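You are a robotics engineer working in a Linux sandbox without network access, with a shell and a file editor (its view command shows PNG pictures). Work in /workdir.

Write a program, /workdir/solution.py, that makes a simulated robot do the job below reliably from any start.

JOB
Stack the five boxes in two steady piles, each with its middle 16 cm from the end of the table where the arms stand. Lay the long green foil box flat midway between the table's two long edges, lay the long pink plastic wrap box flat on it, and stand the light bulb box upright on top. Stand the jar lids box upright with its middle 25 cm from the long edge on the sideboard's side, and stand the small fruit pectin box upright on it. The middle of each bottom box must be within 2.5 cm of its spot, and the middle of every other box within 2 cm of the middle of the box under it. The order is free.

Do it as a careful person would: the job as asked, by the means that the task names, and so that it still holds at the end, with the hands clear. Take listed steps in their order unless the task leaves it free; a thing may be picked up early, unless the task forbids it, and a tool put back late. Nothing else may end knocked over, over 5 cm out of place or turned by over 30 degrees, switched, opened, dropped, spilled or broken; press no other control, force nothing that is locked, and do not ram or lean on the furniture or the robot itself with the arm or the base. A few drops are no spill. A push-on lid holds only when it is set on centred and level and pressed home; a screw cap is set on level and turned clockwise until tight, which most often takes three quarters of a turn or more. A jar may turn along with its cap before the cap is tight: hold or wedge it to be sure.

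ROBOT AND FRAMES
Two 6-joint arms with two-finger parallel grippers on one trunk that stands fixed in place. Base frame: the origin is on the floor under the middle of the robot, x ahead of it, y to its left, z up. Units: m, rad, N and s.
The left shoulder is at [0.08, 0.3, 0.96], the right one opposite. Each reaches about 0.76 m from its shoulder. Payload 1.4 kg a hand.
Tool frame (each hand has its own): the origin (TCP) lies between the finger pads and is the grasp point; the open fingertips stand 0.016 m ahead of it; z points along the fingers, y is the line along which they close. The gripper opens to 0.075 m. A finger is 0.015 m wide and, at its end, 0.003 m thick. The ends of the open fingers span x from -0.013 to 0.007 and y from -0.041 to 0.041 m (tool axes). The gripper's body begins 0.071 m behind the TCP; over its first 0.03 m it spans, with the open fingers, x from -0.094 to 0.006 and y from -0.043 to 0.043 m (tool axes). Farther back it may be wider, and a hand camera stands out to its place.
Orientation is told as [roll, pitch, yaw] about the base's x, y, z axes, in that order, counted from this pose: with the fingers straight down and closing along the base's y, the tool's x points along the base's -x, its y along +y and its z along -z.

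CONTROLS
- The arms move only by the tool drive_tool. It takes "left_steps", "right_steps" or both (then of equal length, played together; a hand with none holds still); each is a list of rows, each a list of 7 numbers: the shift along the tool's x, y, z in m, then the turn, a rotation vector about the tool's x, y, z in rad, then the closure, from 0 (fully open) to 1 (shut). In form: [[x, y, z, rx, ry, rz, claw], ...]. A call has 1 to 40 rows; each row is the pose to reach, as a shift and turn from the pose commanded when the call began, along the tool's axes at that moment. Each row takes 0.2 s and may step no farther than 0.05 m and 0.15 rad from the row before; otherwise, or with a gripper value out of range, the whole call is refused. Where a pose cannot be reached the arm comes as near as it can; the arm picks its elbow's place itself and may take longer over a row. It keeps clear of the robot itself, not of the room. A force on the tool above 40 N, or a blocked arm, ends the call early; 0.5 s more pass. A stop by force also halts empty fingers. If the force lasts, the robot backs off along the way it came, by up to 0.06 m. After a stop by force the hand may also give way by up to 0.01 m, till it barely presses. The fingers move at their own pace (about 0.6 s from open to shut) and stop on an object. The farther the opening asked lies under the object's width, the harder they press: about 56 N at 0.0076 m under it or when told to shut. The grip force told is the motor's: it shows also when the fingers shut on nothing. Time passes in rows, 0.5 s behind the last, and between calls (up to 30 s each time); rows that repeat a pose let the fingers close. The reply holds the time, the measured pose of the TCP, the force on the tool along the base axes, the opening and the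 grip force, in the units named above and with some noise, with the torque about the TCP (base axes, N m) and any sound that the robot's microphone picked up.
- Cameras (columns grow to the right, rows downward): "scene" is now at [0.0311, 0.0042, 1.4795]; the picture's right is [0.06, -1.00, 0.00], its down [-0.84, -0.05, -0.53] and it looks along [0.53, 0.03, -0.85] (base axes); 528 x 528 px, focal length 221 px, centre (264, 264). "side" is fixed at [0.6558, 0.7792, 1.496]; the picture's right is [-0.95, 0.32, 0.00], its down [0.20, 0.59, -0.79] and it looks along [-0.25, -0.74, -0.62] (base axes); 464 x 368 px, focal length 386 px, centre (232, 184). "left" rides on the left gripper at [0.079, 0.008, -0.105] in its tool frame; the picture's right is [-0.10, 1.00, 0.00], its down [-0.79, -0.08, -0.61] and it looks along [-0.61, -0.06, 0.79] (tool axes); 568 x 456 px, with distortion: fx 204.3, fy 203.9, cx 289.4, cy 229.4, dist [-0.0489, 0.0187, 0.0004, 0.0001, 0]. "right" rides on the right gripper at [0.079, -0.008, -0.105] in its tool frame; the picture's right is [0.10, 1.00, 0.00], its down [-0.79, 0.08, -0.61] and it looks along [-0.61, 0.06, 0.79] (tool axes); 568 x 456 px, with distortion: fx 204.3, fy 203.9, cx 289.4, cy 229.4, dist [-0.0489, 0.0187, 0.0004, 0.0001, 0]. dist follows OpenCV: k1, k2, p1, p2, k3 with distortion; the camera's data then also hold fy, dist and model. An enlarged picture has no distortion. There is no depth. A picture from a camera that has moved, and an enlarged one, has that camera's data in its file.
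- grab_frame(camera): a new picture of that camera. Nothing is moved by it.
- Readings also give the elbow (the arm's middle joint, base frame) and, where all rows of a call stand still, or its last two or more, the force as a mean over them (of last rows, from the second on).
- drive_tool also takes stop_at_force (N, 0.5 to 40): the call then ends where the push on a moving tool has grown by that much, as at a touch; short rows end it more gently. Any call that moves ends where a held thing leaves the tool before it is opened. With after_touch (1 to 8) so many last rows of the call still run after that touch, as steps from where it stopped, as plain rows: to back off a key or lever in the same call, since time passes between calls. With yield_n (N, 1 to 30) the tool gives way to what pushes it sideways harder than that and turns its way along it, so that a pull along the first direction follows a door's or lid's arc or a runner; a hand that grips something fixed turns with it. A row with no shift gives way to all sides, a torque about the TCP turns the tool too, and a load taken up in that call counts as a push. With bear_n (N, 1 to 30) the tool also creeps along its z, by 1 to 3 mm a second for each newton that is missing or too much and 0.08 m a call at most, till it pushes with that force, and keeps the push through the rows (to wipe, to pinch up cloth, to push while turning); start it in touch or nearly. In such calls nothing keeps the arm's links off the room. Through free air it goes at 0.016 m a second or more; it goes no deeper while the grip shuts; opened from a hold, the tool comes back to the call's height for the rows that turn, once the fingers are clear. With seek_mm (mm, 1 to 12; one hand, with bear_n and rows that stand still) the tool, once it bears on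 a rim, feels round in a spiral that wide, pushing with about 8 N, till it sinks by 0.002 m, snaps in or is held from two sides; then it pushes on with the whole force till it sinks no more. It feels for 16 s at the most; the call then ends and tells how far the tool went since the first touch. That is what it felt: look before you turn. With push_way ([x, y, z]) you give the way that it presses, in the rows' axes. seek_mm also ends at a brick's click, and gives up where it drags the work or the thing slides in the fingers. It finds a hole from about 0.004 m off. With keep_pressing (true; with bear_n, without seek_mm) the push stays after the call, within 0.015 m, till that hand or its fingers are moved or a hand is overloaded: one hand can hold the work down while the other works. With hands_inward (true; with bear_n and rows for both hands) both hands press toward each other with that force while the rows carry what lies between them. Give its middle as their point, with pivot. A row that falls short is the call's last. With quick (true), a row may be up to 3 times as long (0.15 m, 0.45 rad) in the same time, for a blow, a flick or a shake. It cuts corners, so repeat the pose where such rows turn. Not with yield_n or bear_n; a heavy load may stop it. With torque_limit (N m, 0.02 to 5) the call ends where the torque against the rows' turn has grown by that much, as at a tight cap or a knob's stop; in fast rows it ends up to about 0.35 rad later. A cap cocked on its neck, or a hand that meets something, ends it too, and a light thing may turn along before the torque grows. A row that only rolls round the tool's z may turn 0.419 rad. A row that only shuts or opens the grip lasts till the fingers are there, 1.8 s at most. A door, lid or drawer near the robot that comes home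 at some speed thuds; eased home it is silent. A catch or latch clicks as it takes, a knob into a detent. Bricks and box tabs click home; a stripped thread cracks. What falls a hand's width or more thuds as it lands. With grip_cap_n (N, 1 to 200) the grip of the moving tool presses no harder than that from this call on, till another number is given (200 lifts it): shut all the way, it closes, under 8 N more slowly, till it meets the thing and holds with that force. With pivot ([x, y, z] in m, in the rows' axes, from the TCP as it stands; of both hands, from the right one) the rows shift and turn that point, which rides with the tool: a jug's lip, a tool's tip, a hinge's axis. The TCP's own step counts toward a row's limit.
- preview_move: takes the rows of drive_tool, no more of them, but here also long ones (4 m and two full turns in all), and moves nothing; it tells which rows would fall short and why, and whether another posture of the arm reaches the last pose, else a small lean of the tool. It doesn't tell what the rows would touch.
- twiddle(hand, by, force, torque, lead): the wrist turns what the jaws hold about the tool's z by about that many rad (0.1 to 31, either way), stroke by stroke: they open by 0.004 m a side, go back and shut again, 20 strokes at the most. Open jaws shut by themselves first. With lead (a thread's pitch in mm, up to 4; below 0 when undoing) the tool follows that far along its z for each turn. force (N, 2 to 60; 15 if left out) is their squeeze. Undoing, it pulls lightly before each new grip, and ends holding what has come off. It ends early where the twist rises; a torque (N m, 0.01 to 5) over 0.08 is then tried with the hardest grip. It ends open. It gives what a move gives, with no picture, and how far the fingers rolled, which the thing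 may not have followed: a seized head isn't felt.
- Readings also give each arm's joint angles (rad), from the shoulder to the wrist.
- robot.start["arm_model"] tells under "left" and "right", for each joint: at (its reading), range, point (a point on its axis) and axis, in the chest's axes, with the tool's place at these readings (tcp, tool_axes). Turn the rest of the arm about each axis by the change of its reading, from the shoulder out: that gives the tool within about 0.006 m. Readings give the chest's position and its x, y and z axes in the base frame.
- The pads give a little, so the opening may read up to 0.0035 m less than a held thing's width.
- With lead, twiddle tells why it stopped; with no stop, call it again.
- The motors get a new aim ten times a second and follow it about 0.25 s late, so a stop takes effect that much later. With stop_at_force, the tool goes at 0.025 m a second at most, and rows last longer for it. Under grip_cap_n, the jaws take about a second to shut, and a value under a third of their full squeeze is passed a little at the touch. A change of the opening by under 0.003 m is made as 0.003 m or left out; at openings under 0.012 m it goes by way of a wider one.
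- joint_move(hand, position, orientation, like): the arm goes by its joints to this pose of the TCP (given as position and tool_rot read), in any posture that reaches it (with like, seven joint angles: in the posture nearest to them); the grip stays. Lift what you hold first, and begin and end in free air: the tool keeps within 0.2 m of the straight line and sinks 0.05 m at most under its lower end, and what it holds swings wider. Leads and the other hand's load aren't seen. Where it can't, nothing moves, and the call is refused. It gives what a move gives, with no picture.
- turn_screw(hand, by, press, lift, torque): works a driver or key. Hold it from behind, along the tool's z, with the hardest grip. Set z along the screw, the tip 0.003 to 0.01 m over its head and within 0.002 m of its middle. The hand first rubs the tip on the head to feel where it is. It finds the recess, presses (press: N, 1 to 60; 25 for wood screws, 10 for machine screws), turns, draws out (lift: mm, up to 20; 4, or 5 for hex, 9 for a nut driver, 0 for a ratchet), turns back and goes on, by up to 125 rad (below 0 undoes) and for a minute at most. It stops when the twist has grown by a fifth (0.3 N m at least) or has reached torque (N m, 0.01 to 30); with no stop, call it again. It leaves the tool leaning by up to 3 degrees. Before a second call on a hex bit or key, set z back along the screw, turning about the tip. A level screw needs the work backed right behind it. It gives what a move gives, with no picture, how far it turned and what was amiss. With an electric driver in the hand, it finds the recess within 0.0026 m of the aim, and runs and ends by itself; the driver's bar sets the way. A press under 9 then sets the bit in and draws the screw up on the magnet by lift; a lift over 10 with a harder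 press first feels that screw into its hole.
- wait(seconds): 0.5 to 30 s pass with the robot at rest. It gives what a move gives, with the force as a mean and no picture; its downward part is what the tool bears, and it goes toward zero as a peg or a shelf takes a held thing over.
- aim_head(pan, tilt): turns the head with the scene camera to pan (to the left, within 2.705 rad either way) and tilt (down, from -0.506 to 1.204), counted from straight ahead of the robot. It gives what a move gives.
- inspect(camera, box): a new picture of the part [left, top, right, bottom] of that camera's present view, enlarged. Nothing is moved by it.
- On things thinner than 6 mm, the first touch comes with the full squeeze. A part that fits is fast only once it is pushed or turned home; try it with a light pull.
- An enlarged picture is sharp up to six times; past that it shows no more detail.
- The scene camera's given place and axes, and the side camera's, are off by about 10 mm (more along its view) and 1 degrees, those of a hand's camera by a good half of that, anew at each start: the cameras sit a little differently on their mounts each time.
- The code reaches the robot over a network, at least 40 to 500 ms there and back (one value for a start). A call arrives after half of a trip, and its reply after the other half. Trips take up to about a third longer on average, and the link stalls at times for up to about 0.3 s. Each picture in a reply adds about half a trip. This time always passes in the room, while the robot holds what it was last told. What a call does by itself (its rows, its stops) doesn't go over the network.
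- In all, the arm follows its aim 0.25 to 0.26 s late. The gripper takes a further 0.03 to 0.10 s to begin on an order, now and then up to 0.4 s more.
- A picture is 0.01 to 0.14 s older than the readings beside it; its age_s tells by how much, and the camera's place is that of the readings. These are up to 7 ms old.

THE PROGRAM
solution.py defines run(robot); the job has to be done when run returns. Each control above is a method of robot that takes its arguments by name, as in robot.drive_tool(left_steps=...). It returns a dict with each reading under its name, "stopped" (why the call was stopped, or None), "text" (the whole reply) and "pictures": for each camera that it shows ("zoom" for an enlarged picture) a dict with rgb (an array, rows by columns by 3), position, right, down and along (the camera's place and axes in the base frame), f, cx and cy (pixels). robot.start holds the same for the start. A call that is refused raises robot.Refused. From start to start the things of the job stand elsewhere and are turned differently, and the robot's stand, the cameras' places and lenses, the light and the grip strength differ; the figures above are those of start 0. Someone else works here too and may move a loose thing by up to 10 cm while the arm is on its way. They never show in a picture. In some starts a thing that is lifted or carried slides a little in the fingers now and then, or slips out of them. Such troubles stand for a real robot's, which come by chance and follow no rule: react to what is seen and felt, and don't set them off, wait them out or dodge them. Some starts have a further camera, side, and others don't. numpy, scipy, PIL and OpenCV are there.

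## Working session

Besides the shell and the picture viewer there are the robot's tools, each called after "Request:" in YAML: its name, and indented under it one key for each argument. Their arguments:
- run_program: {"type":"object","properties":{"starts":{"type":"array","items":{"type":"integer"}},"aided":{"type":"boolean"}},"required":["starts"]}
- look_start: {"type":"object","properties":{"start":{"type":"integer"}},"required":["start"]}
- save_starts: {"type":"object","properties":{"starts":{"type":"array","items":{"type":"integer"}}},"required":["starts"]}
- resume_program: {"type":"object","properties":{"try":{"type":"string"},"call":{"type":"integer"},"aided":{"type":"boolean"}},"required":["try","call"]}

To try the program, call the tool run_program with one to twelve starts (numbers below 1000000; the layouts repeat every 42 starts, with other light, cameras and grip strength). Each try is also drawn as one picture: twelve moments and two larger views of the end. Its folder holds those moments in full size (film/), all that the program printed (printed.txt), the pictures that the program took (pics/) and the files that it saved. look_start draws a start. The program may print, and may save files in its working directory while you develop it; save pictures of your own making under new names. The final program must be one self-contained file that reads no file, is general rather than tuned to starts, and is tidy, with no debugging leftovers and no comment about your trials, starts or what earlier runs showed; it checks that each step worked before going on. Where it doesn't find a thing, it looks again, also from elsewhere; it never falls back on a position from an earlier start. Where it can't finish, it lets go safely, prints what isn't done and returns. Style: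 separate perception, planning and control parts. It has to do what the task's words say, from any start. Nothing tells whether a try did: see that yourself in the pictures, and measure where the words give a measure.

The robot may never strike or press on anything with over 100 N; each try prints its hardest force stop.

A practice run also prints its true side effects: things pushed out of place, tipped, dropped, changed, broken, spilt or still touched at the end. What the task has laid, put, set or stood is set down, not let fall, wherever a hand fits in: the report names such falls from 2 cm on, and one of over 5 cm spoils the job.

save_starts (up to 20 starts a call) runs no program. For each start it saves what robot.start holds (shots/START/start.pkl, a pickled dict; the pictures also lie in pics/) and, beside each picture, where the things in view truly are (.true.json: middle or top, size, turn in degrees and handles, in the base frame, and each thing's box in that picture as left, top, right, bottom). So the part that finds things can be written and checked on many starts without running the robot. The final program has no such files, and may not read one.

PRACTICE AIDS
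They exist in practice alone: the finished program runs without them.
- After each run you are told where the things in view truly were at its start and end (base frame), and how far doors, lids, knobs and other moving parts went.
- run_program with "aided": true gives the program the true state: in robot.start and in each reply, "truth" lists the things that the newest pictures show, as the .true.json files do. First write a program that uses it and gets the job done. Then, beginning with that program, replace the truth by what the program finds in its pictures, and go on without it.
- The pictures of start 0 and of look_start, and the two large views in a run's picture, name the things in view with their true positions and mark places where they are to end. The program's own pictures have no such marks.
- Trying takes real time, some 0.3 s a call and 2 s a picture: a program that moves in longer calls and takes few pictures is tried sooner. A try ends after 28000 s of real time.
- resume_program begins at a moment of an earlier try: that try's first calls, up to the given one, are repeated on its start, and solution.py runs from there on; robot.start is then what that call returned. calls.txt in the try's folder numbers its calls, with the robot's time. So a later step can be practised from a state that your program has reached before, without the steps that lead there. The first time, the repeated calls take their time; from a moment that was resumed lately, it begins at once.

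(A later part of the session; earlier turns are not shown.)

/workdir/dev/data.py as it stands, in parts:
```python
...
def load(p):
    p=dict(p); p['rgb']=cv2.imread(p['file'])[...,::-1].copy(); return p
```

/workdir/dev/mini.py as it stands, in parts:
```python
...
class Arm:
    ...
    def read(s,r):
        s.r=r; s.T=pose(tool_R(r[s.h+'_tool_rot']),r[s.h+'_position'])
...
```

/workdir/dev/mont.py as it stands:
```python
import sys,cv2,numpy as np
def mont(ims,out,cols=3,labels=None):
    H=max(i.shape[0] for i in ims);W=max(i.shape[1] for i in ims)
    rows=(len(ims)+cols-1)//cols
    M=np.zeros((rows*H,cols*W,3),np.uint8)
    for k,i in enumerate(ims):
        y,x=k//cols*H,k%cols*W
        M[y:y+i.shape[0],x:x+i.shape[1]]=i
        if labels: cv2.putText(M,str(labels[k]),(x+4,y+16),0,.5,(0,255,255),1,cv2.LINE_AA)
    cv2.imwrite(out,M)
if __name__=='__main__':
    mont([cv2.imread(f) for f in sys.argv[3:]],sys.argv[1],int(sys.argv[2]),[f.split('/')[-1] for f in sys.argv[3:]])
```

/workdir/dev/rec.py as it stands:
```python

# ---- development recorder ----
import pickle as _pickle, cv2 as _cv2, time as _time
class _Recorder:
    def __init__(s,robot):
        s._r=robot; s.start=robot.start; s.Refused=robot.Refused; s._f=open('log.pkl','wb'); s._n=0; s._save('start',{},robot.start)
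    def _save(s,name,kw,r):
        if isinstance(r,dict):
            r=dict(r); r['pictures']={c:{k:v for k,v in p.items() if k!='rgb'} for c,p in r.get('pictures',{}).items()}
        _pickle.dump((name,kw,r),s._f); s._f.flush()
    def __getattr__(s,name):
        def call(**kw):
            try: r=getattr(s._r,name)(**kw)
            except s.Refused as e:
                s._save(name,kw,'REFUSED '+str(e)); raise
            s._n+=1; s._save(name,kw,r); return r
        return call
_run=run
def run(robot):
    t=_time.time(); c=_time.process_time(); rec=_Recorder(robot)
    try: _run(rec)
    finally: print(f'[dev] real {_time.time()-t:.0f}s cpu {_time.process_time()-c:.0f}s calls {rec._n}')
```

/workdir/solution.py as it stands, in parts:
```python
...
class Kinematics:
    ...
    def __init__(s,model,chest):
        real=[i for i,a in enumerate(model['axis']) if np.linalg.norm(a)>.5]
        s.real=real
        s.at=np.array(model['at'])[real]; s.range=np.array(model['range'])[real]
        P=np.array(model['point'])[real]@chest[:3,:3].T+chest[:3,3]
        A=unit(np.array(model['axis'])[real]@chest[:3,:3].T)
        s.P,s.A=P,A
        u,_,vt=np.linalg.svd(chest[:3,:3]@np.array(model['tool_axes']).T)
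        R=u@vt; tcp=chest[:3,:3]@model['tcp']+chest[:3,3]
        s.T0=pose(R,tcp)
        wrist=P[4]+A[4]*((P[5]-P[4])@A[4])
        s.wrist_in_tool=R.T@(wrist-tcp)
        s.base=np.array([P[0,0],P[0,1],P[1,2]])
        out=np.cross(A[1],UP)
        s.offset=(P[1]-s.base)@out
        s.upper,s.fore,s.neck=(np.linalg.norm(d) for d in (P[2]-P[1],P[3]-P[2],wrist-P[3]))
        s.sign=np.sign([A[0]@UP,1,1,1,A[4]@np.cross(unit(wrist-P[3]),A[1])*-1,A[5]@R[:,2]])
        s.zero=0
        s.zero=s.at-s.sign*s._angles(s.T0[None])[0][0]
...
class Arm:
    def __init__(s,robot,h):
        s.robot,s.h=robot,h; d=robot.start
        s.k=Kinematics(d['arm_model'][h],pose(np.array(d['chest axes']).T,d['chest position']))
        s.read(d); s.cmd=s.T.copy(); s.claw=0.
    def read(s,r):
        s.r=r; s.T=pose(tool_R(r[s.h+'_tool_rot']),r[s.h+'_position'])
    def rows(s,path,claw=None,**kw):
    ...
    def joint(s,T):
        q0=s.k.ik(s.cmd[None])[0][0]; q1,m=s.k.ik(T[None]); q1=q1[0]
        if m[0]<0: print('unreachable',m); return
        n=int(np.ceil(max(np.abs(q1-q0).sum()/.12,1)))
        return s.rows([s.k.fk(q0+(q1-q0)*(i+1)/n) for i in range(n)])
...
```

View /workdir/v/m.png

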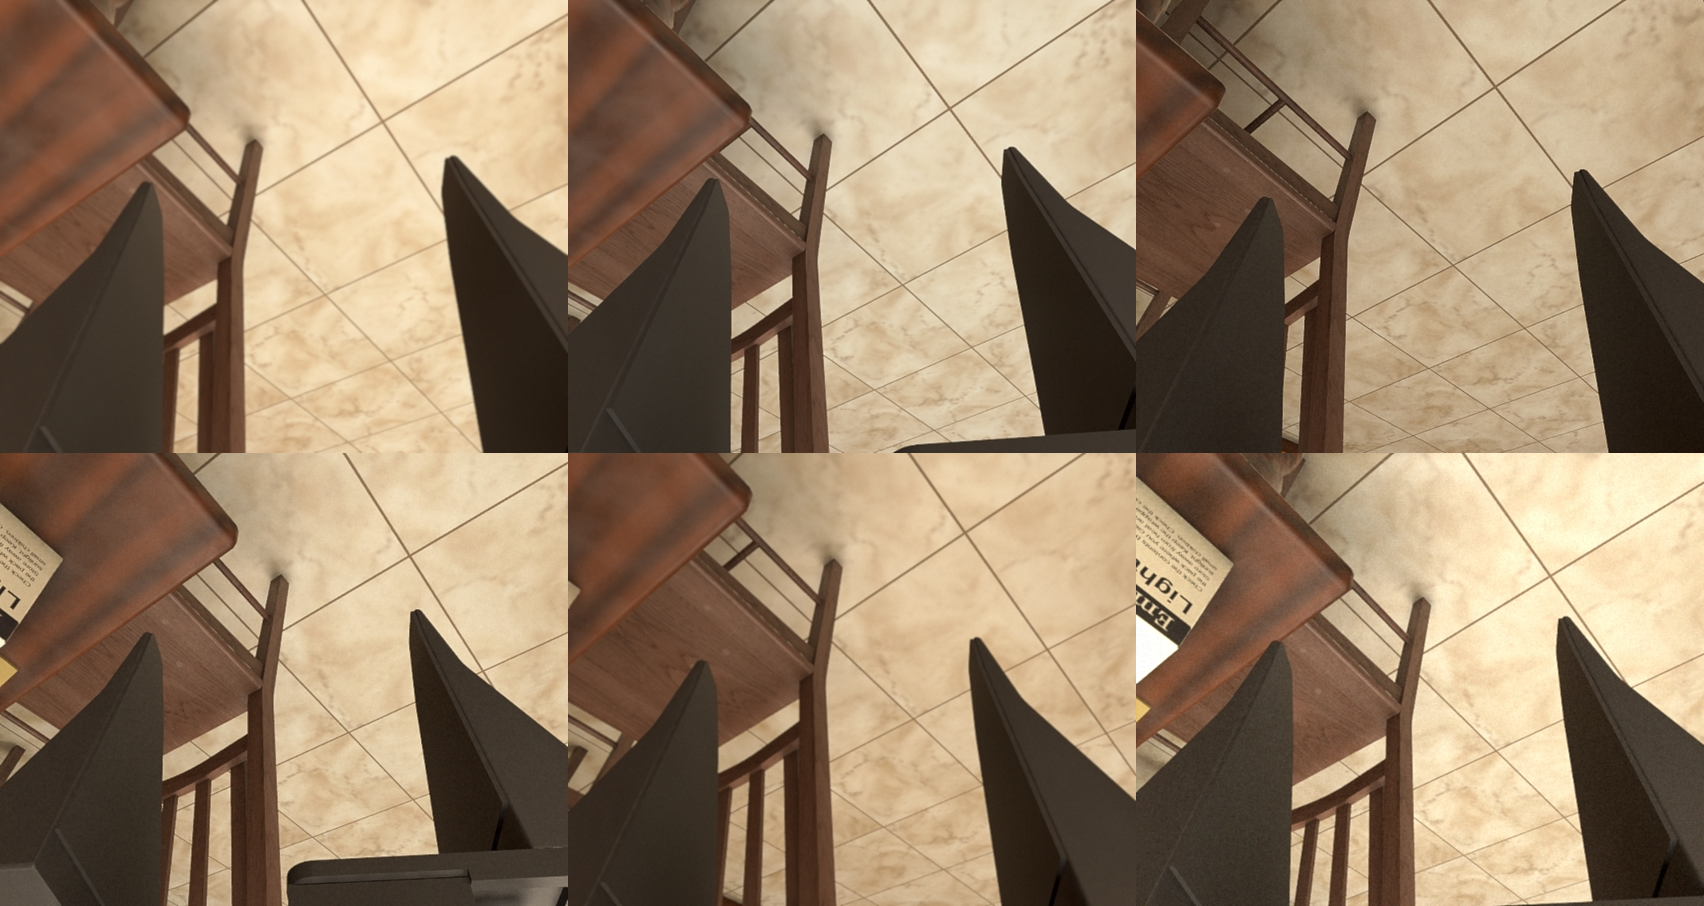

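```bash
mkdir -p /workdir/src; cd /workdir/src; cat > a_geometry.py <<'E'
"""Stack five boxes in two piles at the near end of a dining table.

Geometry    poses, the arms' kinematics and the shape of the robot
Perception  box, table and finger outlines in pictures, fused in one Kalman filter
Planning    which box goes where next, by which grasp and along which way
Control     arm motion, the checked steps of a transfer, and the job's loop
"""
from dataclasses import dataclass

import cv2
import numpy as np
from scipy.linalg import block_diag
from scipy.spatial.transform import Rotation

# Length, thickness and height of each thing as it is to stand, in m.
SIZES = {
    'foil': (0.31, 0.05, 0.05),
    'wrap': (0.31, 0.05, 0.05),
    'bulbs': (0.12, 0.062, 0.115),
    'lids': (0.09, 0.035, 0.09),
    'pectin': (0.08, 0.028, 0.10),
    'table': (1.70, 0.96, 0.025),
}
HALF = {name: np.array(size) / 2 for name, size in SIZES.items()}
TABLE_HEIGHT = 0.76

# The job: the boxes in the order of work, each with what it is to rest on.
SUPPORT = {'foil': 'table', 'wrap': 'foil', 'lids': 'table', 'pectin': 'lids', 'bulbs': 'wrap'}
BOXES = tuple(SUPPORT)
FROM_END = 0.16
FROM_RIGHT_EDGE = {'foil': HALF['table'][1], 'lids': 0.25}

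SIDES = ('left', 'right')
FULL_OPENING = 0.075


# ======================================================================================
# Geometry. Poses are 4 x 4 matrices, twists are (shift, turn); both may come in stacks.
# ======================================================================================

UP = np.array([0.0, 0.0, 1.0])
TOOL_DOWN = np.diag([-1.0, 1.0, -1.0])


def norm(v):
    return np.linalg.norm(v, axis=-1)


def unit(v):
    return v / np.maximum(norm(v), 1e-12)[..., None]


def wrap_angle(angle):
    return (angle + np.pi) % (2 * np.pi) - np.pi


def grid(*axes):
    """All combinations of the given values, one array for each argument."""
    return [a.ravel() for a in np.meshgrid(*axes, indexing='ij')]


def rot(v):
    v = np.array(v, float)
    return Rotation.from_rotvec(v.reshape(-1, 3)).as_matrix().reshape(v.shape[:-1] + (3, 3))


def turn(axis, angle):
    """Rotation about coordinate axis 0, 1 or 2."""
    return rot(np.asarray(angle)[..., None] * np.eye(3)[axis])


def rotvec(R):
    return Rotation.from_matrix(R.reshape(-1, 3, 3)).as_rotvec().reshape(R.shape[:-2] + (3,))


def orthonormal(R):
    u, _, vt = np.linalg.svd(R)
    return u @ vt


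def pose(R=np.eye(3), p=(0.0, 0.0, 0.0)):
    T = np.zeros(np.broadcast_shapes(np.shape(R)[:-2], np.shape(p)[:-1]) + (4, 4))
    T[..., :3, :3], T[..., :3, 3], T[..., 3, 3] = R, p, 1.0
    return T


def place(T):
    return T[..., :3, 3]


def axes(T):
    return T[..., :3, :3]


def times(R, v):
    return (R @ v[..., None])[..., 0]


def inv(T):
    R = np.swapaxes(axes(T), -1, -2)
    return pose(R, -times(R, place(T)))


def apply(T, points):
    return points @ np.swapaxes(axes(T), -1, -2) + place(T)[..., None, :]


def shifted(T, shift):
    return pose(axes(T), place(T) + shift)


def pivoted(point, twist):
    """The motion that turns about a point and then shifts."""
    R = rot(twist[..., 3:])
    return pose(R, point + twist[..., :3] - times(R, point))


def screw(twist):
    v, w = twist[..., :3], twist[..., 3:]
    wv = np.cross(w, v)
    return pose(rot(w), v + wv / 2 + np.cross(w, wv) / 6)


def unscrew(T):
    p, w = place(T), rotvec(axes(T))
    wp = np.cross(w, p)
    return np.concatenate([p - wp / 2 + np.cross(w, wp) / 12, w], axis=-1)


def tool_pose(position, rpy):
    return pose(Rotation.from_euler('xyz', rpy).as_matrix() @ TOOL_DOWN, position)


def tool_rpy(T):
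    return Rotation.from_matrix(axes(T) @ TOOL_DOWN).as_euler('xyz')


def box_distance(points, T, half):
    """Signed distance of points from a box."""
    d = np.abs((points - place(T)) @ axes(T)) - half
    return norm(np.maximum(d, 0)) + np.minimum(d.max(axis=-1), 0)


def resting_frame(name, T):
    """A box's axes, renamed so that z points up and y across it, and its half sizes in them."""
    R = axes(T)
    up = np.abs(R[2]).argmax()
    across = min((a for a in range(3) if a != up), key=lambda a: HALF[name][a])
    y, z = np.eye(3)[across], np.eye(3)[up] * np.sign(R[2, up])
    renaming = np.stack([np.cross(y, z), y, z], axis=1)
    return pose(renaming), np.abs(HALF[name] @ renaming)


def levelled(name, T, floor):
    """The pose in which a box comes to rest on a level surface."""
    frame, half = resting_frame(name, T)
    x = (T @ frame)[:3, 0]
    return pose(turn(2, np.arctan2(x[1], x[0])), [*place(T)[:2], floor + half[2]]) @ inv(frame)


def top_of(name, T):
    return place(T)[2] + resting_frame(name, T)[1][2]


def bottom_of(name, T):
    return place(T)[2] - resting_frame(name, T)[1][2]


class Kinematics:
    """One arm: a swivel, three parallel hinges and a wrist with two axes."""

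    LINK_MASSES = (1.3, 1.0, 0.8, 0.7)

    def __init__(self, model, chest):
        self.joints = [i for i, axis in enumerate(model['axis']) if norm(np.array(axis)) > 0.5]
        self.at, self.range, points, directions = (
            np.array(model[key], float)[self.joints] for key in ('at', 'range', 'point', 'axis'))
        self.points = P = apply(chest, points)
        self.directions = A = unit(directions @ axes(chest).T)
        self.tool = chest @ pose(orthonormal(np.array(model['tool_axes']).T), model['tcp'])
        wrist = P[4] + A[4] * ((P[5] - P[4]) @ A[4])
        self.wrist = apply(inv(self.tool), wrist[None])[0]
        self.base = np.array([P[0, 0], P[0, 1], P[1, 2]])
        self.offset = (P[1] - self.base) @ np.cross(A[1], UP)
        self.upper, self.fore, self.neck = norm(np.array([P[2] - P[1], P[3] - P[2], wrist - P[3]]))
        self.sign = np.sign([A[0] @ UP, 1, 1, 1, A[4] @ np.cross(A[1], wrist - P[3]),
                             A[5] @ self.tool[:3, 2]])
        self.zero = self.at - self.sign * self._angles(self.tool)[0]

    def _angles(self, T):
        z = T[..., :3, 2]
        wrist = place(T) + axes(T) @ self.wrist - self.base
        out = unit(wrist * [1, 1, 0])
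        side = np.cross(UP, out)
        across = np.sum(z * side, axis=-1)
        neck = unit(z - across[..., None] * side)
        hinge = np.cross(side, neck)
        reach = wrist - self.neck * neck - self.offset * out
        d, a, b = norm(reach), self.upper, self.fore
        shoulder = (-np.arctan2(reach[..., 2], np.sum(reach * out, axis=-1))
                    - np.arccos(np.clip((a * a + d * d - b * b) / (2 * a * d), -1, 1)))
        elbow = np.arccos(np.clip((d * d - a * a - b * b) / (2 * a * b), -1, 1))
        pitch = np.arctan2(-neck[..., 2], np.sum(neck * out, axis=-1))
        roll = np.arctan2(-np.sum(hinge * T[..., :3, 1], axis=-1), np.sum(hinge * T[..., :3, 0], axis=-1))
        angles = [np.arctan2(out[..., 1], out[..., 0]), shoulder, elbow,
                  wrap_angle(pitch - shoulder - elbow), -np.arcsin(np.clip(across, -1, 1)), roll]
        return np.stack(angles, axis=-1), a + b - d

    def inverse(self, T):
        """Joint angles for tool poses, and the length of arm to spare."""
        angles, spare = self._angles(T)
        return self.zero + self.sign * angles, spare

    def room(self, q):
        """How far the joints are from their stops."""
        return np.minimum(q - self.range[:, 0], self.range[:, 1] - q).min(axis=-1)

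    def chain(self, q):
        """A point on each joint's axis, the axes, and the tool's pose."""
        T, points, directions = np.eye(4), [], []
        for j, (p, a) in enumerate(zip(self.points, self.directions)):
            R = rot(a * (q[..., j, None] - self.at[j]))
            T = T @ pose(R, p - R @ p)
            points.append(axes(T) @ p + place(T))
            directions.append(axes(T) @ a)
        return np.stack(points, axis=-2), np.stack(directions, axis=-2), T @ self.tool

    def forward(self, q):
        return self.chain(q)[2]

    def torques(self, q, load):
        """What the weight of the arm and of a load at the tool does to each joint."""
        P, A, T = self.chain(q)
        wrist = place(T) + axes(T) @ self.wrist
        centres = [(P[..., 1, :] + P[..., 2, :]) / 2, (P[..., 2, :] + P[..., 3, :]) / 2,
                   0.3 * P[..., 3, :] + 0.7 * wrist, 0.6 * wrist + 0.4 * place(T), place(T)]
        total = 0.0
        for centre, mass, last in zip(centres, self.LINK_MASSES + (load,), (1, 2, 3, 4, 5)):
            moment = np.sum(np.cross(centre[..., None, :] - P, -9.81 * mass * UP) * A, axis=-1)
            total = total + moment * (np.arange(6) <= last)
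        return total


# Cuts through a finger: z, thickness, and x of the edge away from the camera.
FINGER_CUTS = ((0.015, 0.003, -0.008), (0.005, 0.004, -0.014), (-0.005, 0.005, -0.021),
               (-0.015, 0.007, -0.029), (-0.026, 0.011, -0.041), (-0.037, 0.016, -0.053),
               (-0.049, 0.021, -0.072), (-0.061, 0.026, -0.093))


def gripper_parts(opening):
    """Both fingers, the body and the camera, each as balls (x, y, z, radius) in the tool frame."""
    fingers = [[(x, side * (opening + t) / 2, z, t / 2) for z, t, back in FINGER_CUTS
                for x in np.linspace(0.006 - t / 2, back + t / 2, 3)] for side in (1, -1)]
    body = [(x, y, -0.083, 0.013) for x in (-0.006, -0.031, -0.057, -0.082) for y in (-0.03, 0, 0.03)]
    body += [(-0.044, 0, -0.11, 0.034), (-0.044, 0, -0.166, 0.055)]
    camera = [(x, 0, -0.118, 0.01) for x in (0, 0.02, 0.04, 0.06)] + [(0.087, 0, -0.115, 0.022)]
    return [np.array(part) for part in (*fingers, body, camera)]


def link_balls(points):
    """Balls along the upper arm and the forearm, from the points on the joints' axes."""
    share = np.linspace(0, 1, 6)[:, None]
    links = [points[..., j, None, :] * (1 - share) + points[..., j + 1, None, :] * share for j in (1, 2)]
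    return links, np.full(len(share), 0.05)
E
cat > b_outline.py <<'E'


# ======================================================================================
# Perception
# ======================================================================================

GREEN, PINK, CREAM, WOOD, GREY = range(5)
PAINT = {'foil': GREEN, 'wrap': PINK, 'bulbs': CREAM, 'lids': CREAM, 'pectin': CREAM, 'table': WOOD}
BAND = 0.2      # share of a cream box's height that its dark band takes, at the top


def paints(rgb):
    """How well each pixel fits each paint, from 0 to 1."""
    def above(value, width):
        return np.clip(0.5 + value / (2 * width), 0, 1)

    c = np.log(cv2.GaussianBlur(rgb, (0, 0), 0.7) + 6)
    red, blue, light = c[..., 0] - c[..., 1], c[..., 2] - c[..., 1], c[..., 1]
    shade = above(4.5 - light, 0.25)
    green = (above(0.055 + 0.13 * shade * above(-0.6 - blue, 0.1) - red, 0.04)
             * above(-0.2 - blue, 0.1) * above(light - 3.4, 0.2))
    pink = above(red - 0.12, 0.06) * above(blue - 0.02 + 0.2 * above(red - 0.5, 0.15), 0.04)
    cream = (above(0.29 - red, 0.05) * above(red + 0.07, 0.04) * above(blue + 0.47, 0.06)
             * above(light - 4.55, 0.15))
    wood = above(red - 0.15, 0.05) * above(red + blue + 0.08, 0.05) * above(4.9 - light, 0.2) * (1 - pink)
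    grey = above(4.55 - light, 0.2) * above(0.3 - red, 0.1)
    return np.dstack([green, pink * above(light - 3.3, 0.2), cream, wood, grey])


def sample(image, pixels):
    """Interpolated values of an image of up to four channels."""
    flat = pixels.reshape(len(pixels), -1, 2).astype(np.float32)
    values = cv2.remap(image, flat[..., 0], flat[..., 1], cv2.INTER_LINEAR)
    return values.reshape(pixels.shape[:-1] + image.shape[2:])


def camera_pose(picture):
    return pose(orthonormal(np.array([picture[k] for k in ('right', 'down', 'along')]).T), picture['position'])


class View:
    """A picture without distortion, its paints, and a mask of the pixels that count."""

    def __init__(self, picture):
        self.f = picture['f']
        self.centre = np.array([picture['cx'], picture['cy']]) - 0.5
        rgb = np.asarray(picture['rgb'], np.float32)
        self.valid = np.ones(rgb.shape[:2], np.float32)
        if 'dist' in picture:
            lens, pinhole = (np.array([[self.f, 0, self.centre[0]], [0, fy, self.centre[1]], [0, 0, 1]])
                             for fy in (picture['fy'], self.f))
            rgb, self.valid = (cv2.undistort(image, lens, np.array(picture['dist'], float), None, pinhole)
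                               for image in (rgb, self.valid))
        self.rgb = cv2.GaussianBlur(rgb, (0, 0), 0.6)
        self.paints = paints(rgb)

    def pixels(self, points):
        return points[..., :2] / np.maximum(points[..., 2:], 1e-3) * self.f + self.centre

    def lookup(self, image, pixels):
        height, width = self.valid.shape
        return image[np.clip(pixels[..., 1] + 0.5, 0, height - 1).astype(int),
                     np.clip(pixels[..., 0] + 0.5, 0, width - 1).astype(int)]

    def cover(self, centres, radii):
        """Take the convex hull of some balls out of the pixels that count."""
        ring = turn(2, np.arange(8) * np.pi / 4)[:, :, 0]
        points = (centres[:, None] + radii[:, None, None] * ring).reshape(-1, 3)
        points = points[points[:, 2] > 0.01]
        if len(points):
            hull = cv2.convexHull(np.clip(self.pixels(points), -5000, 5000).astype(np.int32))
            cv2.fillConvexPoly(self.valid, hull, 0)

    def blurred(self, paint, sigma):
        def blur(image):
            return cv2.GaussianBlur(image, (0, 0), sigma, borderType=cv2.BORDER_CONSTANT)
        return blur(self.paints[..., paint] * self.valid) / (blur(self.valid) + 1e-3)

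    def slopes(self, paint, sigma):
        down, right = np.gradient(self.blurred(paint, sigma))
        slopes = np.dstack([right, down]) * (2.5 * sigma * self.valid[..., None])
        slopes[[0, -1]] = slopes[:, [0, -1]] = 0
        return slopes


class Outline:
    """Short pieces of the borders of a thing's painted faces, in the thing's frame."""

    def __init__(self, borders, paint, half=None, spacing=0.006):
        """A border: its ends, its face's normal and width, the way out of that face,
        and whether the next face has the same paint."""
        pieces = []
        for start, end, face, width, out, joined in borders:
            count = int(np.ceil(norm(end - start) / spacing))
            along = (end - start) / count
            pieces += [(start + along * (i + 0.5), along, face, width, out, joined) for i in range(count)]
        self.point, self.along, self.face, self.width, self.out, self.joined = map(np.array, zip(*pieces))
        self.paint, self.half = paint, half

    @classmethod
    def of_box(cls, name):
        half, basis, banded, borders = HALF[name], np.eye(3), PAINT[name] == CREAM, []
        for a, side_a, b, side_b in zip(*grid(range(3), (-1, 1), range(3), (-1, 1))):
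            if a == b:
                continue
            low, high = -half, half - (2 * half[2] * BAND * UP if banded and a != 2 else 0)
            start, end = low.copy(), high.copy()
            start[a] = end[a] = side_a * half[a]
            start[b] = end[b] = high[b] if side_b > 0 else low[b]
            at_top = (a, side_a) == (2, 1) or (b, side_b) == (2, 1)
            borders.append((start, end, side_a * basis[a], high[b] - low[b], side_b * basis[b],
                            not (banded and at_top)))
        return cls(borders, PAINT[name], half, 0.02 if name == 'table' else 0.006)

    @classmethod
    def of_fingers(cls):
        borders = []
        for side in (1, -1):
            corners = (FINGER_RIM + [0, FULL_OPENING / 2, 0]) * [1, side, 1]
            towards_camera = unit(np.array([0.08, 0, -0.105]) - corners.mean(axis=0))
            for start, end in zip(corners, corners[1:]):
                out = side * unit(np.cross(towards_camera, end - start))
                borders.append((start, end, towards_camera, 0.02, out, False))
        return cls(borders, GREY, spacing=0.002)


# An open finger's rim as its camera sees it, with y counted from its pad.
FINGER_RIM = np.array([(0.006, 0.012, -0.03), (0.006, 0.0055, -0.012), (0.006, 0.003, 0.016),
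                       (0.003, 0.0, 0.017), (-0.006, 0.0, 0.016), (-0.04, 0.0, -0.025)])
OUTLINES = {name: Outline.of_box(name) for name in SIZES} | {'fingers': Outline.of_fingers()}


def hidden(points, T, half):
    """Which points, given in the camera's frame, lie behind a box."""
    origin, rays = place(inv(T)), points @ axes(T)
    rays = np.where(np.abs(rays) < 1e-9, 1e-9, rays)
    a, b = (-half - origin) / rays, (half - origin) / rays
    near, far = np.minimum(a, b).max(axis=-1), np.maximum(a, b).min(axis=-1)
    return (near < far) & (near < 0.995) & (far > 0)


class Trace:
    """The pieces of an outline that a view should show; all poses are in the camera's frame."""

    def __init__(self, view, name, poses):
        outline, T = OUTLINES[name], poses[name]
        X, R = apply(T, outline.point), axes(T)
        pixels = view.pixels(X)
        along = view.pixels(X + outline.along @ R.T / 2) - view.pixels(X - outline.along @ R.T / 2)
        normal = unit(along[:, ::-1] * [1, -1])
        outward = np.sum(normal * (pixels - view.pixels(X - outline.out @ R.T * 0.002)), axis=1) / 0.002
        keep = ((np.sum(X * (outline.face @ R.T), axis=1) < 0) & (X[:, 2] > 0.02)
                & (np.abs(outward) * outline.width > 2))
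        for other, U in poses.items():
            if other not in (name, 'table'):
                keep &= ~hidden(X, U, HALF[other])
        self.paint, self.pose = outline.paint, T
        self.point, self.pixels = outline.point[keep], pixels[keep]
        self.normal, self.length = (normal * np.sign(outward)[:, None])[keep], norm(along)[keep]
        self.crease = (outline.joined & (np.sum(X * (outline.out @ R.T), axis=1) < 0))[keep]
        self.lengthwise = np.abs(unit(outline.along[keep])[:, 0]) > 0.5

    def jacobian(self, view):
        """How far each piece moves along its normal, in pixels, for a twist of the thing."""
        X = apply(self.pose, self.point)
        depthwise = -np.sum(self.normal * X[:, :2], axis=1, keepdims=True) / X[:, 2:]
        shift = (np.hstack([self.normal, depthwise]) * view.f / X[:, 2:]) @ axes(self.pose)
        return np.hstack([shift, np.cross(self.point, shift)])

    def edges(self, view, reach):
        """For each piece: the offset of the best edge near it, its strength, and whether it is in view."""
        if not len(self.point):
            return np.zeros(0), np.zeros(0), np.zeros(0, bool)
        steps = np.arange(-reach - 4.0, reach + 5.0)
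        tangent = self.normal[:, ::-1] * [-1, 1]
        at = (self.pixels[:, None, None] + self.normal[:, None, None] * steps[:, None, None]
              + tangent[:, None, None] * np.array([[-1.5], [0], [1.5]]))
        colour = sample(view.rgb, at).mean(axis=2)
        paint = sample(np.ascontiguousarray(view.paints[..., self.paint]), at).mean(axis=2)
        valid = sample(view.valid, at).min(axis=2) > 0.9
        valid = valid[:, 2:-6] & valid[:, 6:-2]
        change = norm(colour[:, 2:] - colour[:, :-2])
        before, here, after = change[:, 2:-4], change[:, 3:-3], change[:, 4:-2]
        inside = np.maximum(paint[:, 2:-6], paint[:, 1:-7])
        outside = np.minimum(paint[:, 6:-2], paint[:, 7:-1])
        fit = inside * np.where(self.crease[:, None], 0.5 * outside, 1 - 0.7 * outside)
        strength = (here / (here + 25) * fit * valid * (here >= before) * (here > after)
                    * np.exp(-0.5 * (steps[4:-4] / reach) ** 2))
        best = np.arange(len(strength)), strength.argmax(axis=1)
        fine = (before - after)[best] / np.minimum((before - 2 * here + after)[best], -1e-6) / 2
        strength = np.where(strength[best] > 0.1, strength[best], 0)
        return steps[4:-4][best[1]] + fine * (strength > 0), strength, valid[:, reach]


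@dataclass
class Sighting:
    """What one picture says about one thing."""
    pose: np.ndarray        # in the camera's frame
    cov: np.ndarray
    seen: float             # pixels of outline that should show
    share: float            # of those, the share that does


def search(view, poses, spread, rng):
    """Twists that bring the outlines near their paints' borders, from coarse to fine."""
    mean, cov, weight = np.zeros(len(spread)), spread, np.linalg.inv(spread)
    for _ in range(9):
        moved = dict(zip(poses, np.array(list(poses.values())) @ screw(mean.reshape(-1, 6))))
        traces = [Trace(view, name, moved) for name in poses]
        draws = rng.multivariate_normal(mean, cov, 500, method='eigh')
        draws[0] = mean
        twists = draws.reshape(len(draws), -1, 6)
        strays = np.concatenate([((twists[:40, k] - twists[0, k]) @ trace.jacobian(view).T).std(axis=0)
                                 [view.lookup(view.valid, trace.pixels) > 0] for k, trace in enumerate(traces)])
        if not len(strays) or np.percentile(strays, 70) < 1.5:
            break
        sigma = np.clip(0.6 * np.percentile(strays, 70), 2, 12)
        slopes = {paint: view.slopes(paint, sigma) for paint in {trace.paint for trace in traces}}
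        score = -np.sum(draws @ weight * draws, axis=1) / 2
        for k, (T, trace) in enumerate(zip(poses.values(), traces)):
            rim = ~trace.crease
            found = view.lookup(slopes[trace.paint], view.pixels(apply(T @ screw(twists[:, k]), trace.point[rim])))
            score -= np.einsum('mni,ni,n->m', found, trace.normal[rim], np.sqrt(np.minimum(trace.length[rim], 9)) / 2)
        best = draws[np.argsort(-score)[:25]]
        mean, cov = best.mean(axis=0), 0.2 * cov + 1.1 * np.cov(best.T)
    return mean


def track(view, poses, spread, rng, others=None):
    """Fit outlines to a view. spread is the joint covariance of the poses' twists."""
    z, weight = search(view, poses, spread, rng), np.linalg.inv(spread)
    for reach in (6, 4, 3, 2, 2):
        moved = dict(zip(poses, np.array(list(poses.values())) @ screw(z.reshape(-1, 6))))
        traces = [Trace(view, name, (others or {}) | moved) for name in poses]
        found = [(trace.jacobian(view), *trace.edges(view, reach)) for trace in traces]
        step = np.zeros_like(z)
        for _ in range(4):
            normals, pulls = [], []
            for trace, (J, offset, strength, _), twist in zip(traces, found, step.reshape(-1, 6)):
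                trust = strength * np.minimum(trace.length / 6, 1) / (1 + ((offset - J @ twist) / (0.35 * reach)) ** 2)
                normals.append(J.T @ (J * trust[:, None]))
                pulls.append(J.T @ (offset * trust))
            step = np.linalg.solve(block_diag(*normals) + weight, np.concatenate(pulls) - weight @ z)
        z = z + step
    sightings = {}
    for name, trace, (J, offset, strength, in_view), twist, H, pull in zip(
            poses, traces, found, step.reshape(-1, 6), normals, pulls):
        length = np.minimum(trace.length, 12) * (in_view & ~trace.crease)
        hit = (strength > 0) & (np.abs(offset - J @ twist) < 1.5)
        share = min((length[part] @ hit[part] + 8) / (length[part].sum() + 8)
                    for part in (trace.lengthwise, ~trace.lengthwise))
        cov = np.linalg.inv(H + np.diag([0.01] * 3 + [0.1] * 3) ** 0 * np.array([1e4] * 3 + [1e2] * 3))
        sightings[name] = Sighting(trace.pose @ screw(twist + cov @ (pull - H @ twist)), 4 * cov, length.sum(), share)
    return sightings


def contrast(view, name, poses, depth):
    """For many guessed poses of a thing: how much more of its paint lies inside its outline than outside."""
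    outline = OUTLINES[name]
    point, face, out, joined = (a[::3] for a in (outline.point, outline.face, outline.out, outline.joined))
    paint = view.blurred(outline.paint, max(1.0, 0.6 * depth * view.f / np.median(place(poses)[:, 2])))
    scores = []
    for part in np.array_split(poses, len(poses) // 2000 + 1):
        eye = place(inv(part))
        shown = eye @ face.T > np.sum(point * face, axis=1)
        crease = joined & (eye @ out.T > np.sum(point * out, axis=1))
        inner, outer = (view.pixels(apply(part, point + way * depth * out)) for way in (-1, 1))
        shown = shown * view.lookup(view.valid, outer)
        inside, outside = view.lookup(paint, inner), view.lookup(paint, outer)
        score = np.where(crease, 0.3 * inside, inside - outside)
        scores.append(np.sum(score * shown, axis=1) / (shown.sum(axis=1) + 0.15 * len(point)))
    return np.concatenate(scores)
E
cat > ../dev/build.sh <<'E'
#!/bin/bash
# build.sh [final]: joins the parts into dev/sol.py and solution.py
cd /workdir; cat src/[a-z]_*.py > dev/sol.py
if [ "$1" = final ]; then cp dev/sol.py solution.py; elif [ "$1" = run ]; then cat dev/sol.py dev/rec.py > solution.py; fi
E
chmod +x ../dev/build.sh; ../dev/build.sh; cd ../dev; cat > g1.py <<'E'
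from sol import *
import sol, data, glob, os
from mont import mont
from scipy.optimize import least_squares
np.set_printoptions(precision=1,suppress=True,linewidth=200)
rng=np.random.default_rng(0)
def mount(r,h,p): return inv(tool_pose(r[h+'_position'],r[h+'_tool_rot']))@camera_pose(p)
def draw(v,poses,scale=1):
    im=cv2.resize(np.clip(v.rgb[...,::-1],0,255).astype(np.uint8),None,fx=scale,fy=scale,interpolation=cv2.INTER_CUBIC)
    im[cv2.resize(v.valid,None,fx=scale,fy=scale)<.5,0]=140
    for n in poses:
        t=Trace(v,n,poses); d,s,seen=t.edges(v,2)
        for p,a,b,c in zip(t.pixels,d,s,seen):
            if np.abs(p).max()<2000: cv2.circle(im,tuple(int(v) for v in ((p+.5)*scale-.5)*8),9,(0,255,0) if b>0 and abs(a)<1.5 else (0,0,255) if c else (255,255,0),-1,cv2.LINE_AA,3)
    return im
def spread(T,sd):
    X=np.eye(6)*1e-5; J=unscrew(inv(T)@inv(screw(X))@T).T/1e-5; return J@np.diag(sd)**2@J.T
if __name__=='__main__':
    ims=[]
    for run in sorted(glob.glob('../runs/00[78]*'))[:9]:
        L=data.log(os.path.basename(run)); st=L[0][2]
        for n,kw,r in L:
            if n=='inspect' and kw['camera']=='left':
                h=kw['camera']; M=mount(st,h,st['pictures'][h]); v=View(data.load(r['pictures']['zoom']))
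                s=track(v,{'fingers':inv(M)},spread(inv(M),[.007]*3+[.01]*3),rng)['fingers']
                print(run,h,(place(inv(s.pose))-place(M))*1000,s.seen,s.share); ims.append(draw(v,{'fingers':s.pose}))
    mont(ims[:6],'../v/m.png',3)
E
python3 g1.py
```

```text
../runs/007_start1 left [1.6 4.  6.1] 809.108030821622 0.029300822629973088
../runs/007_start12 left [ 6.7  7.7 11.1] 779.1924233362795 0.02996630538664237
../runs/007_start13 left [-1.1  5.5  3.7] 812.6328028041402 0.057808741808232963
../runs/007_start18 left [-4.6 12.1  8.4] 803.1902708125717 0.04312937250973511
../runs/007_start3 left [-10.7  10.1  -2. ] 790.370615966609 0.029534463914906755
../runs/007_start5 left [ -5.9 -12.7   2.2] 784.4461684033975 0.06312570966583052
../runs/007_start7 left [ -0.4 -15.  -11.3] 709.2583478102426 0.055152880336896894
../runs/007_start9 left [ 2.  45.3 13.7] 764.0789447970412 0.030548589296471636
../runs/008_start13 left [-13.   77.4  26.2] 836.3141914961257 0.02920748758936893
```

View /workdir/v/m.png

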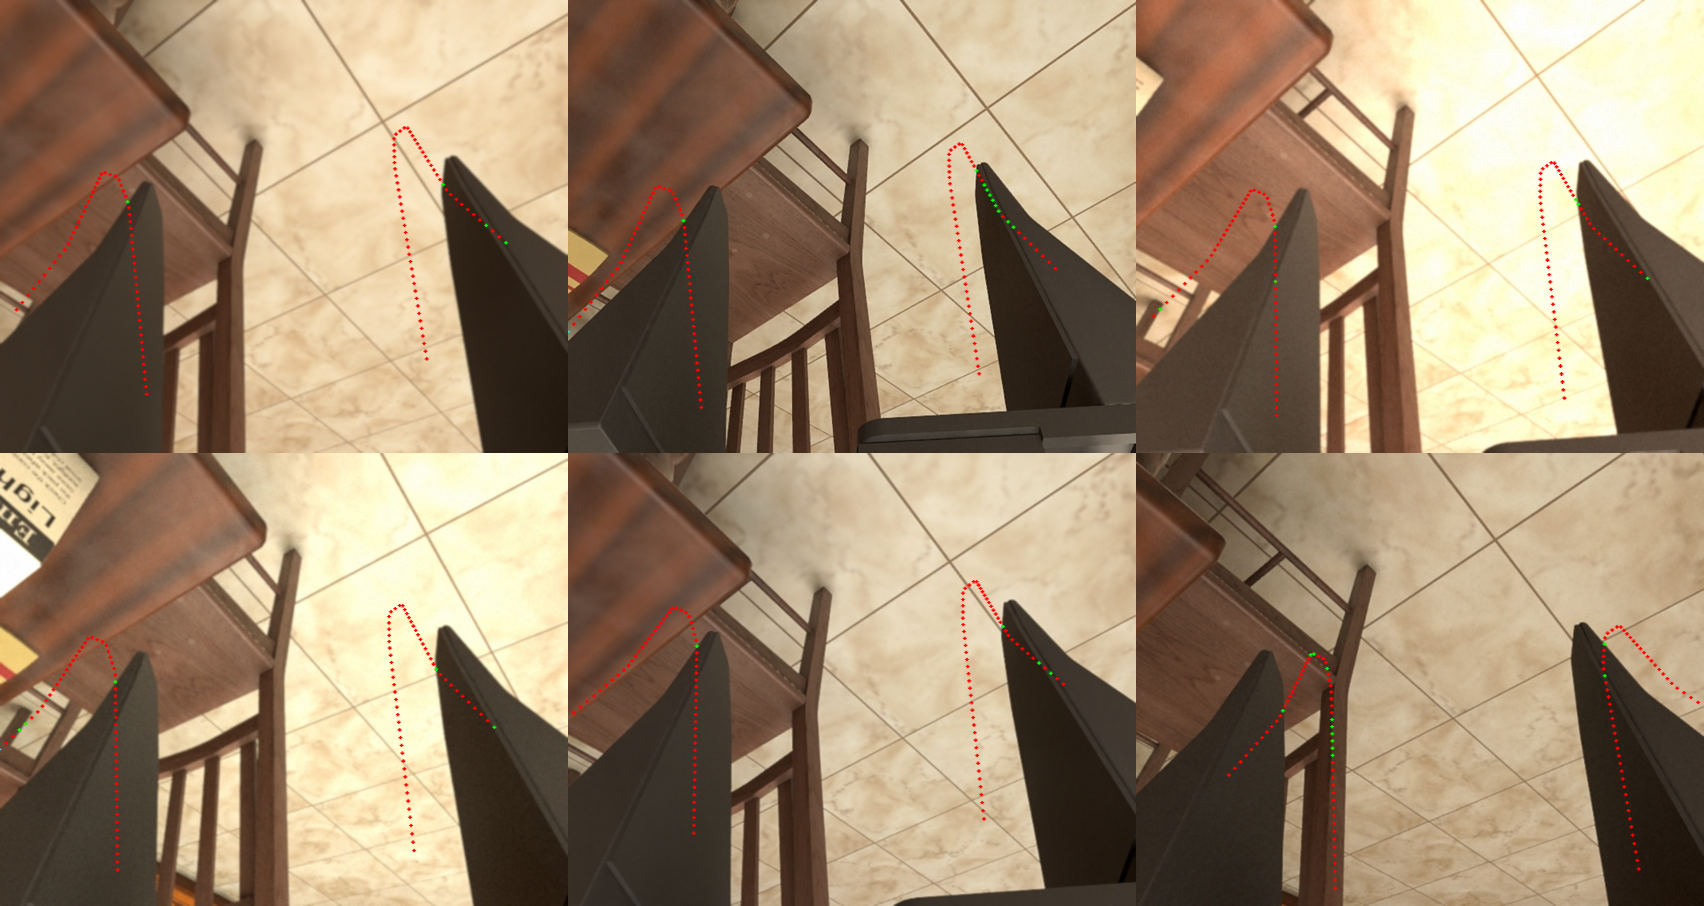

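```bash
cd /workdir/src; sed -i 's/out = side \* unit(np.cross(towards_camera, end - start))/out = side * unit(np.cross(end - start, towards_camera))/' b_outline.py
python3 - <<'E'
import re
s=open('b_outline.py').read()
s=s.replace("cov = np.linalg.inv(H + np.diag([0.01] * 3 + [0.1] * 3) ** 0 * np.array([1e4] * 3 + [1e2] * 3))","cov = np.linalg.inv(H + np.diag([1e3] * 3 + [10] * 3))")
open('b_outline.py','w').write(s)
E
../dev/build.sh; cd ../dev; cat > g2.py <<'E'
from g1 import *
V=[]
for run in sorted(glob.glob('../runs/00[78]*')):
    L=data.log(os.path.basename(run)); st=L[0][2]
    for n,kw,r in L:
        if n=='inspect' and kw['camera']!='scene':
            h=kw['camera']; M=mount(st,h,st['pictures'][h]); V.append([run,h,M,View(data.load(r['pictures']['zoom'])),None])
free=[(0,1),(1,1),(1,2),(2,1),(2,2),(3,0),(3,2),(4,0),(4,2),(5,0)]
for it in range(7):
    A=[];b=[];res=[]
    for e in V:
        run,h,M,v,T=e
        s=track(v,{'fingers':inv(M)},spread(inv(M),[.006]*3+[.003]*3),rng)['fingers']
        T=s.pose; e[4]=T; t=Trace(v,'fingers',{'fingers':T}); d,w,seen=t.edges(v,5 if it<3 else 3)
        if (w>0).mean()<.55: continue
        res.append(np.r_[(place(inv(T))-place(M))*1000,np.degrees(rotvec(axes(inv(T))@axes(M).T)),s.share*100])
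        # derivative of each piece w.r.t. rim corners
        rim=sol.FINGER_RIM; J=[]
        side=np.sign(t.point[:,1]); P=t.point*np.stack([1+0*side,side,1+0*side],1)-[0,.0375,0]
        dist=[];U=[]
        for k in range(5):
            u=np.clip((P-rim[k])@(rim[k+1]-rim[k])/np.sum((rim[k+1]-rim[k])**2),0,1); U.append(u); dist.append(norm(P-rim[k]-u[:,None]*(rim[k+1]-rim[k])))
        seg=np.argmin(dist,0); u=np.array(U)[seg,np.arange(len(seg))]; Jt=t.jacobian(v)
        for c,a in free: J.append(((seg==c)*(1-u)+(seg==c-1)*u)*Jt[:,a]*(side if a==1 else 1))
        J=np.array(J).T; W=np.sqrt(w/(1+(d/2)**2))
        off=unscrew(M@T); Jm=Jt@np.linalg.cholesky(spread(inv(M),[.006]*3+[.008]*3))
        C=np.linalg.inv(np.linalg.cholesky(np.eye(len(d))+(Jm*W[:,None])@(Jm*W[:,None]).T))
        A.append(C@(J*W[:,None])); b.append(C@((d+Jt@off)*W))
    A=np.vstack(A);b=np.concatenate(b); dx=np.linalg.solve(A.T@A+np.eye(len(free))/.002**2,A.T@b)
    for (c,a),x in zip(free,dx): sol.FINGER_RIM[c,a]+=x
    OUTLINES['fingers']=Outline.of_fingers(); res=np.array(res)
    print(it,len(res),dx*1000,'mean',res.mean(0),'sd',res.std(0))
print(np.round(sol.FINGER_RIM,4).tolist())
mont([draw(v,{'fingers':T}) for _,_,_,v,T in V[:6]],'../v/m.png',3)
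E
export OMP_NUM_THREADS=1 OPENBLAS_NUM_THREADS=1; time python3 g2.py
```

```text
0 36 [ 1.7  0.8  0.7 -1.3 -0.9  0.6 -0.3 -2.1  0.3  1.9] mean [-4.  -1.5 -2.8  0.   1.2  0.1 58. ] sd [4.2 3.6 6.1 0.5 0.3 0.3 8. ]
1 36 [ 0.2  0.3 -1.   0.1 -0.4  0.1  0.1 -0.5 -0.   0.4] mean [-1.8 -1.4  0.2  0.   0.1  0.1 93.4] sd [4.3 3.2 6.1 0.3 0.2 0.2 6.4]
2 36 [-0.1  0.  -0.4  0.  -0.3 -0.1 -0.1 -0.3 -0.3  0.1] mean [-1.6 -1.3  0.4  0.   0.1  0.1 93.7] sd [4.3 3.2 6.1 0.3 0.2 0.3 6.1]
3 36 [-0.   0.  -0.1  0.  -0.1 -0.  -0.1 -0.1 -0.2  0.1] mean [-1.7 -1.3  0.2  0.   0.1  0.2 93.7] sd [4.3 3.2 6.1 0.3 0.2 0.3 6.1]
4 36 [-0.   0.  -0.1  0.  -0.1 -0.  -0.1 -0.  -0.1  0.1] mean [-1.7 -1.3  0.1  0.   0.1  0.2 93.7] sd [4.3 3.2 6.1 0.3 0.2 0.3 5.9]
5 36 [-0.   0.  -0.   0.  -0.  -0.  -0.  -0.  -0.1  0. ] mean [-1.7 -1.3  0.   0.   0.1  0.2 93.8] sd [4.3 3.2 6.1 0.3 0.2 0.3 5.9]
6 36 [-0.  0. -0.  0. -0. -0. -0. -0. -0.  0.] mean [-1.6 -1.3  0.   0.   0.1  0.2 93.8] sd [4.3 3.2 6.1 0.3 0.2 0.3 5.7]
[[0.006, 0.0138, -0.03], [0.006, 0.0066, -0.0129], [0.006, 0.0018, 0.0142], [0.0036, 0.0, 0.0166], [-0.009, 0.0, 0.0156], [-0.0373, 0.0, -0.025]]
real	0m32.784s
user	0m30.425s
sys	0m2.300s
```

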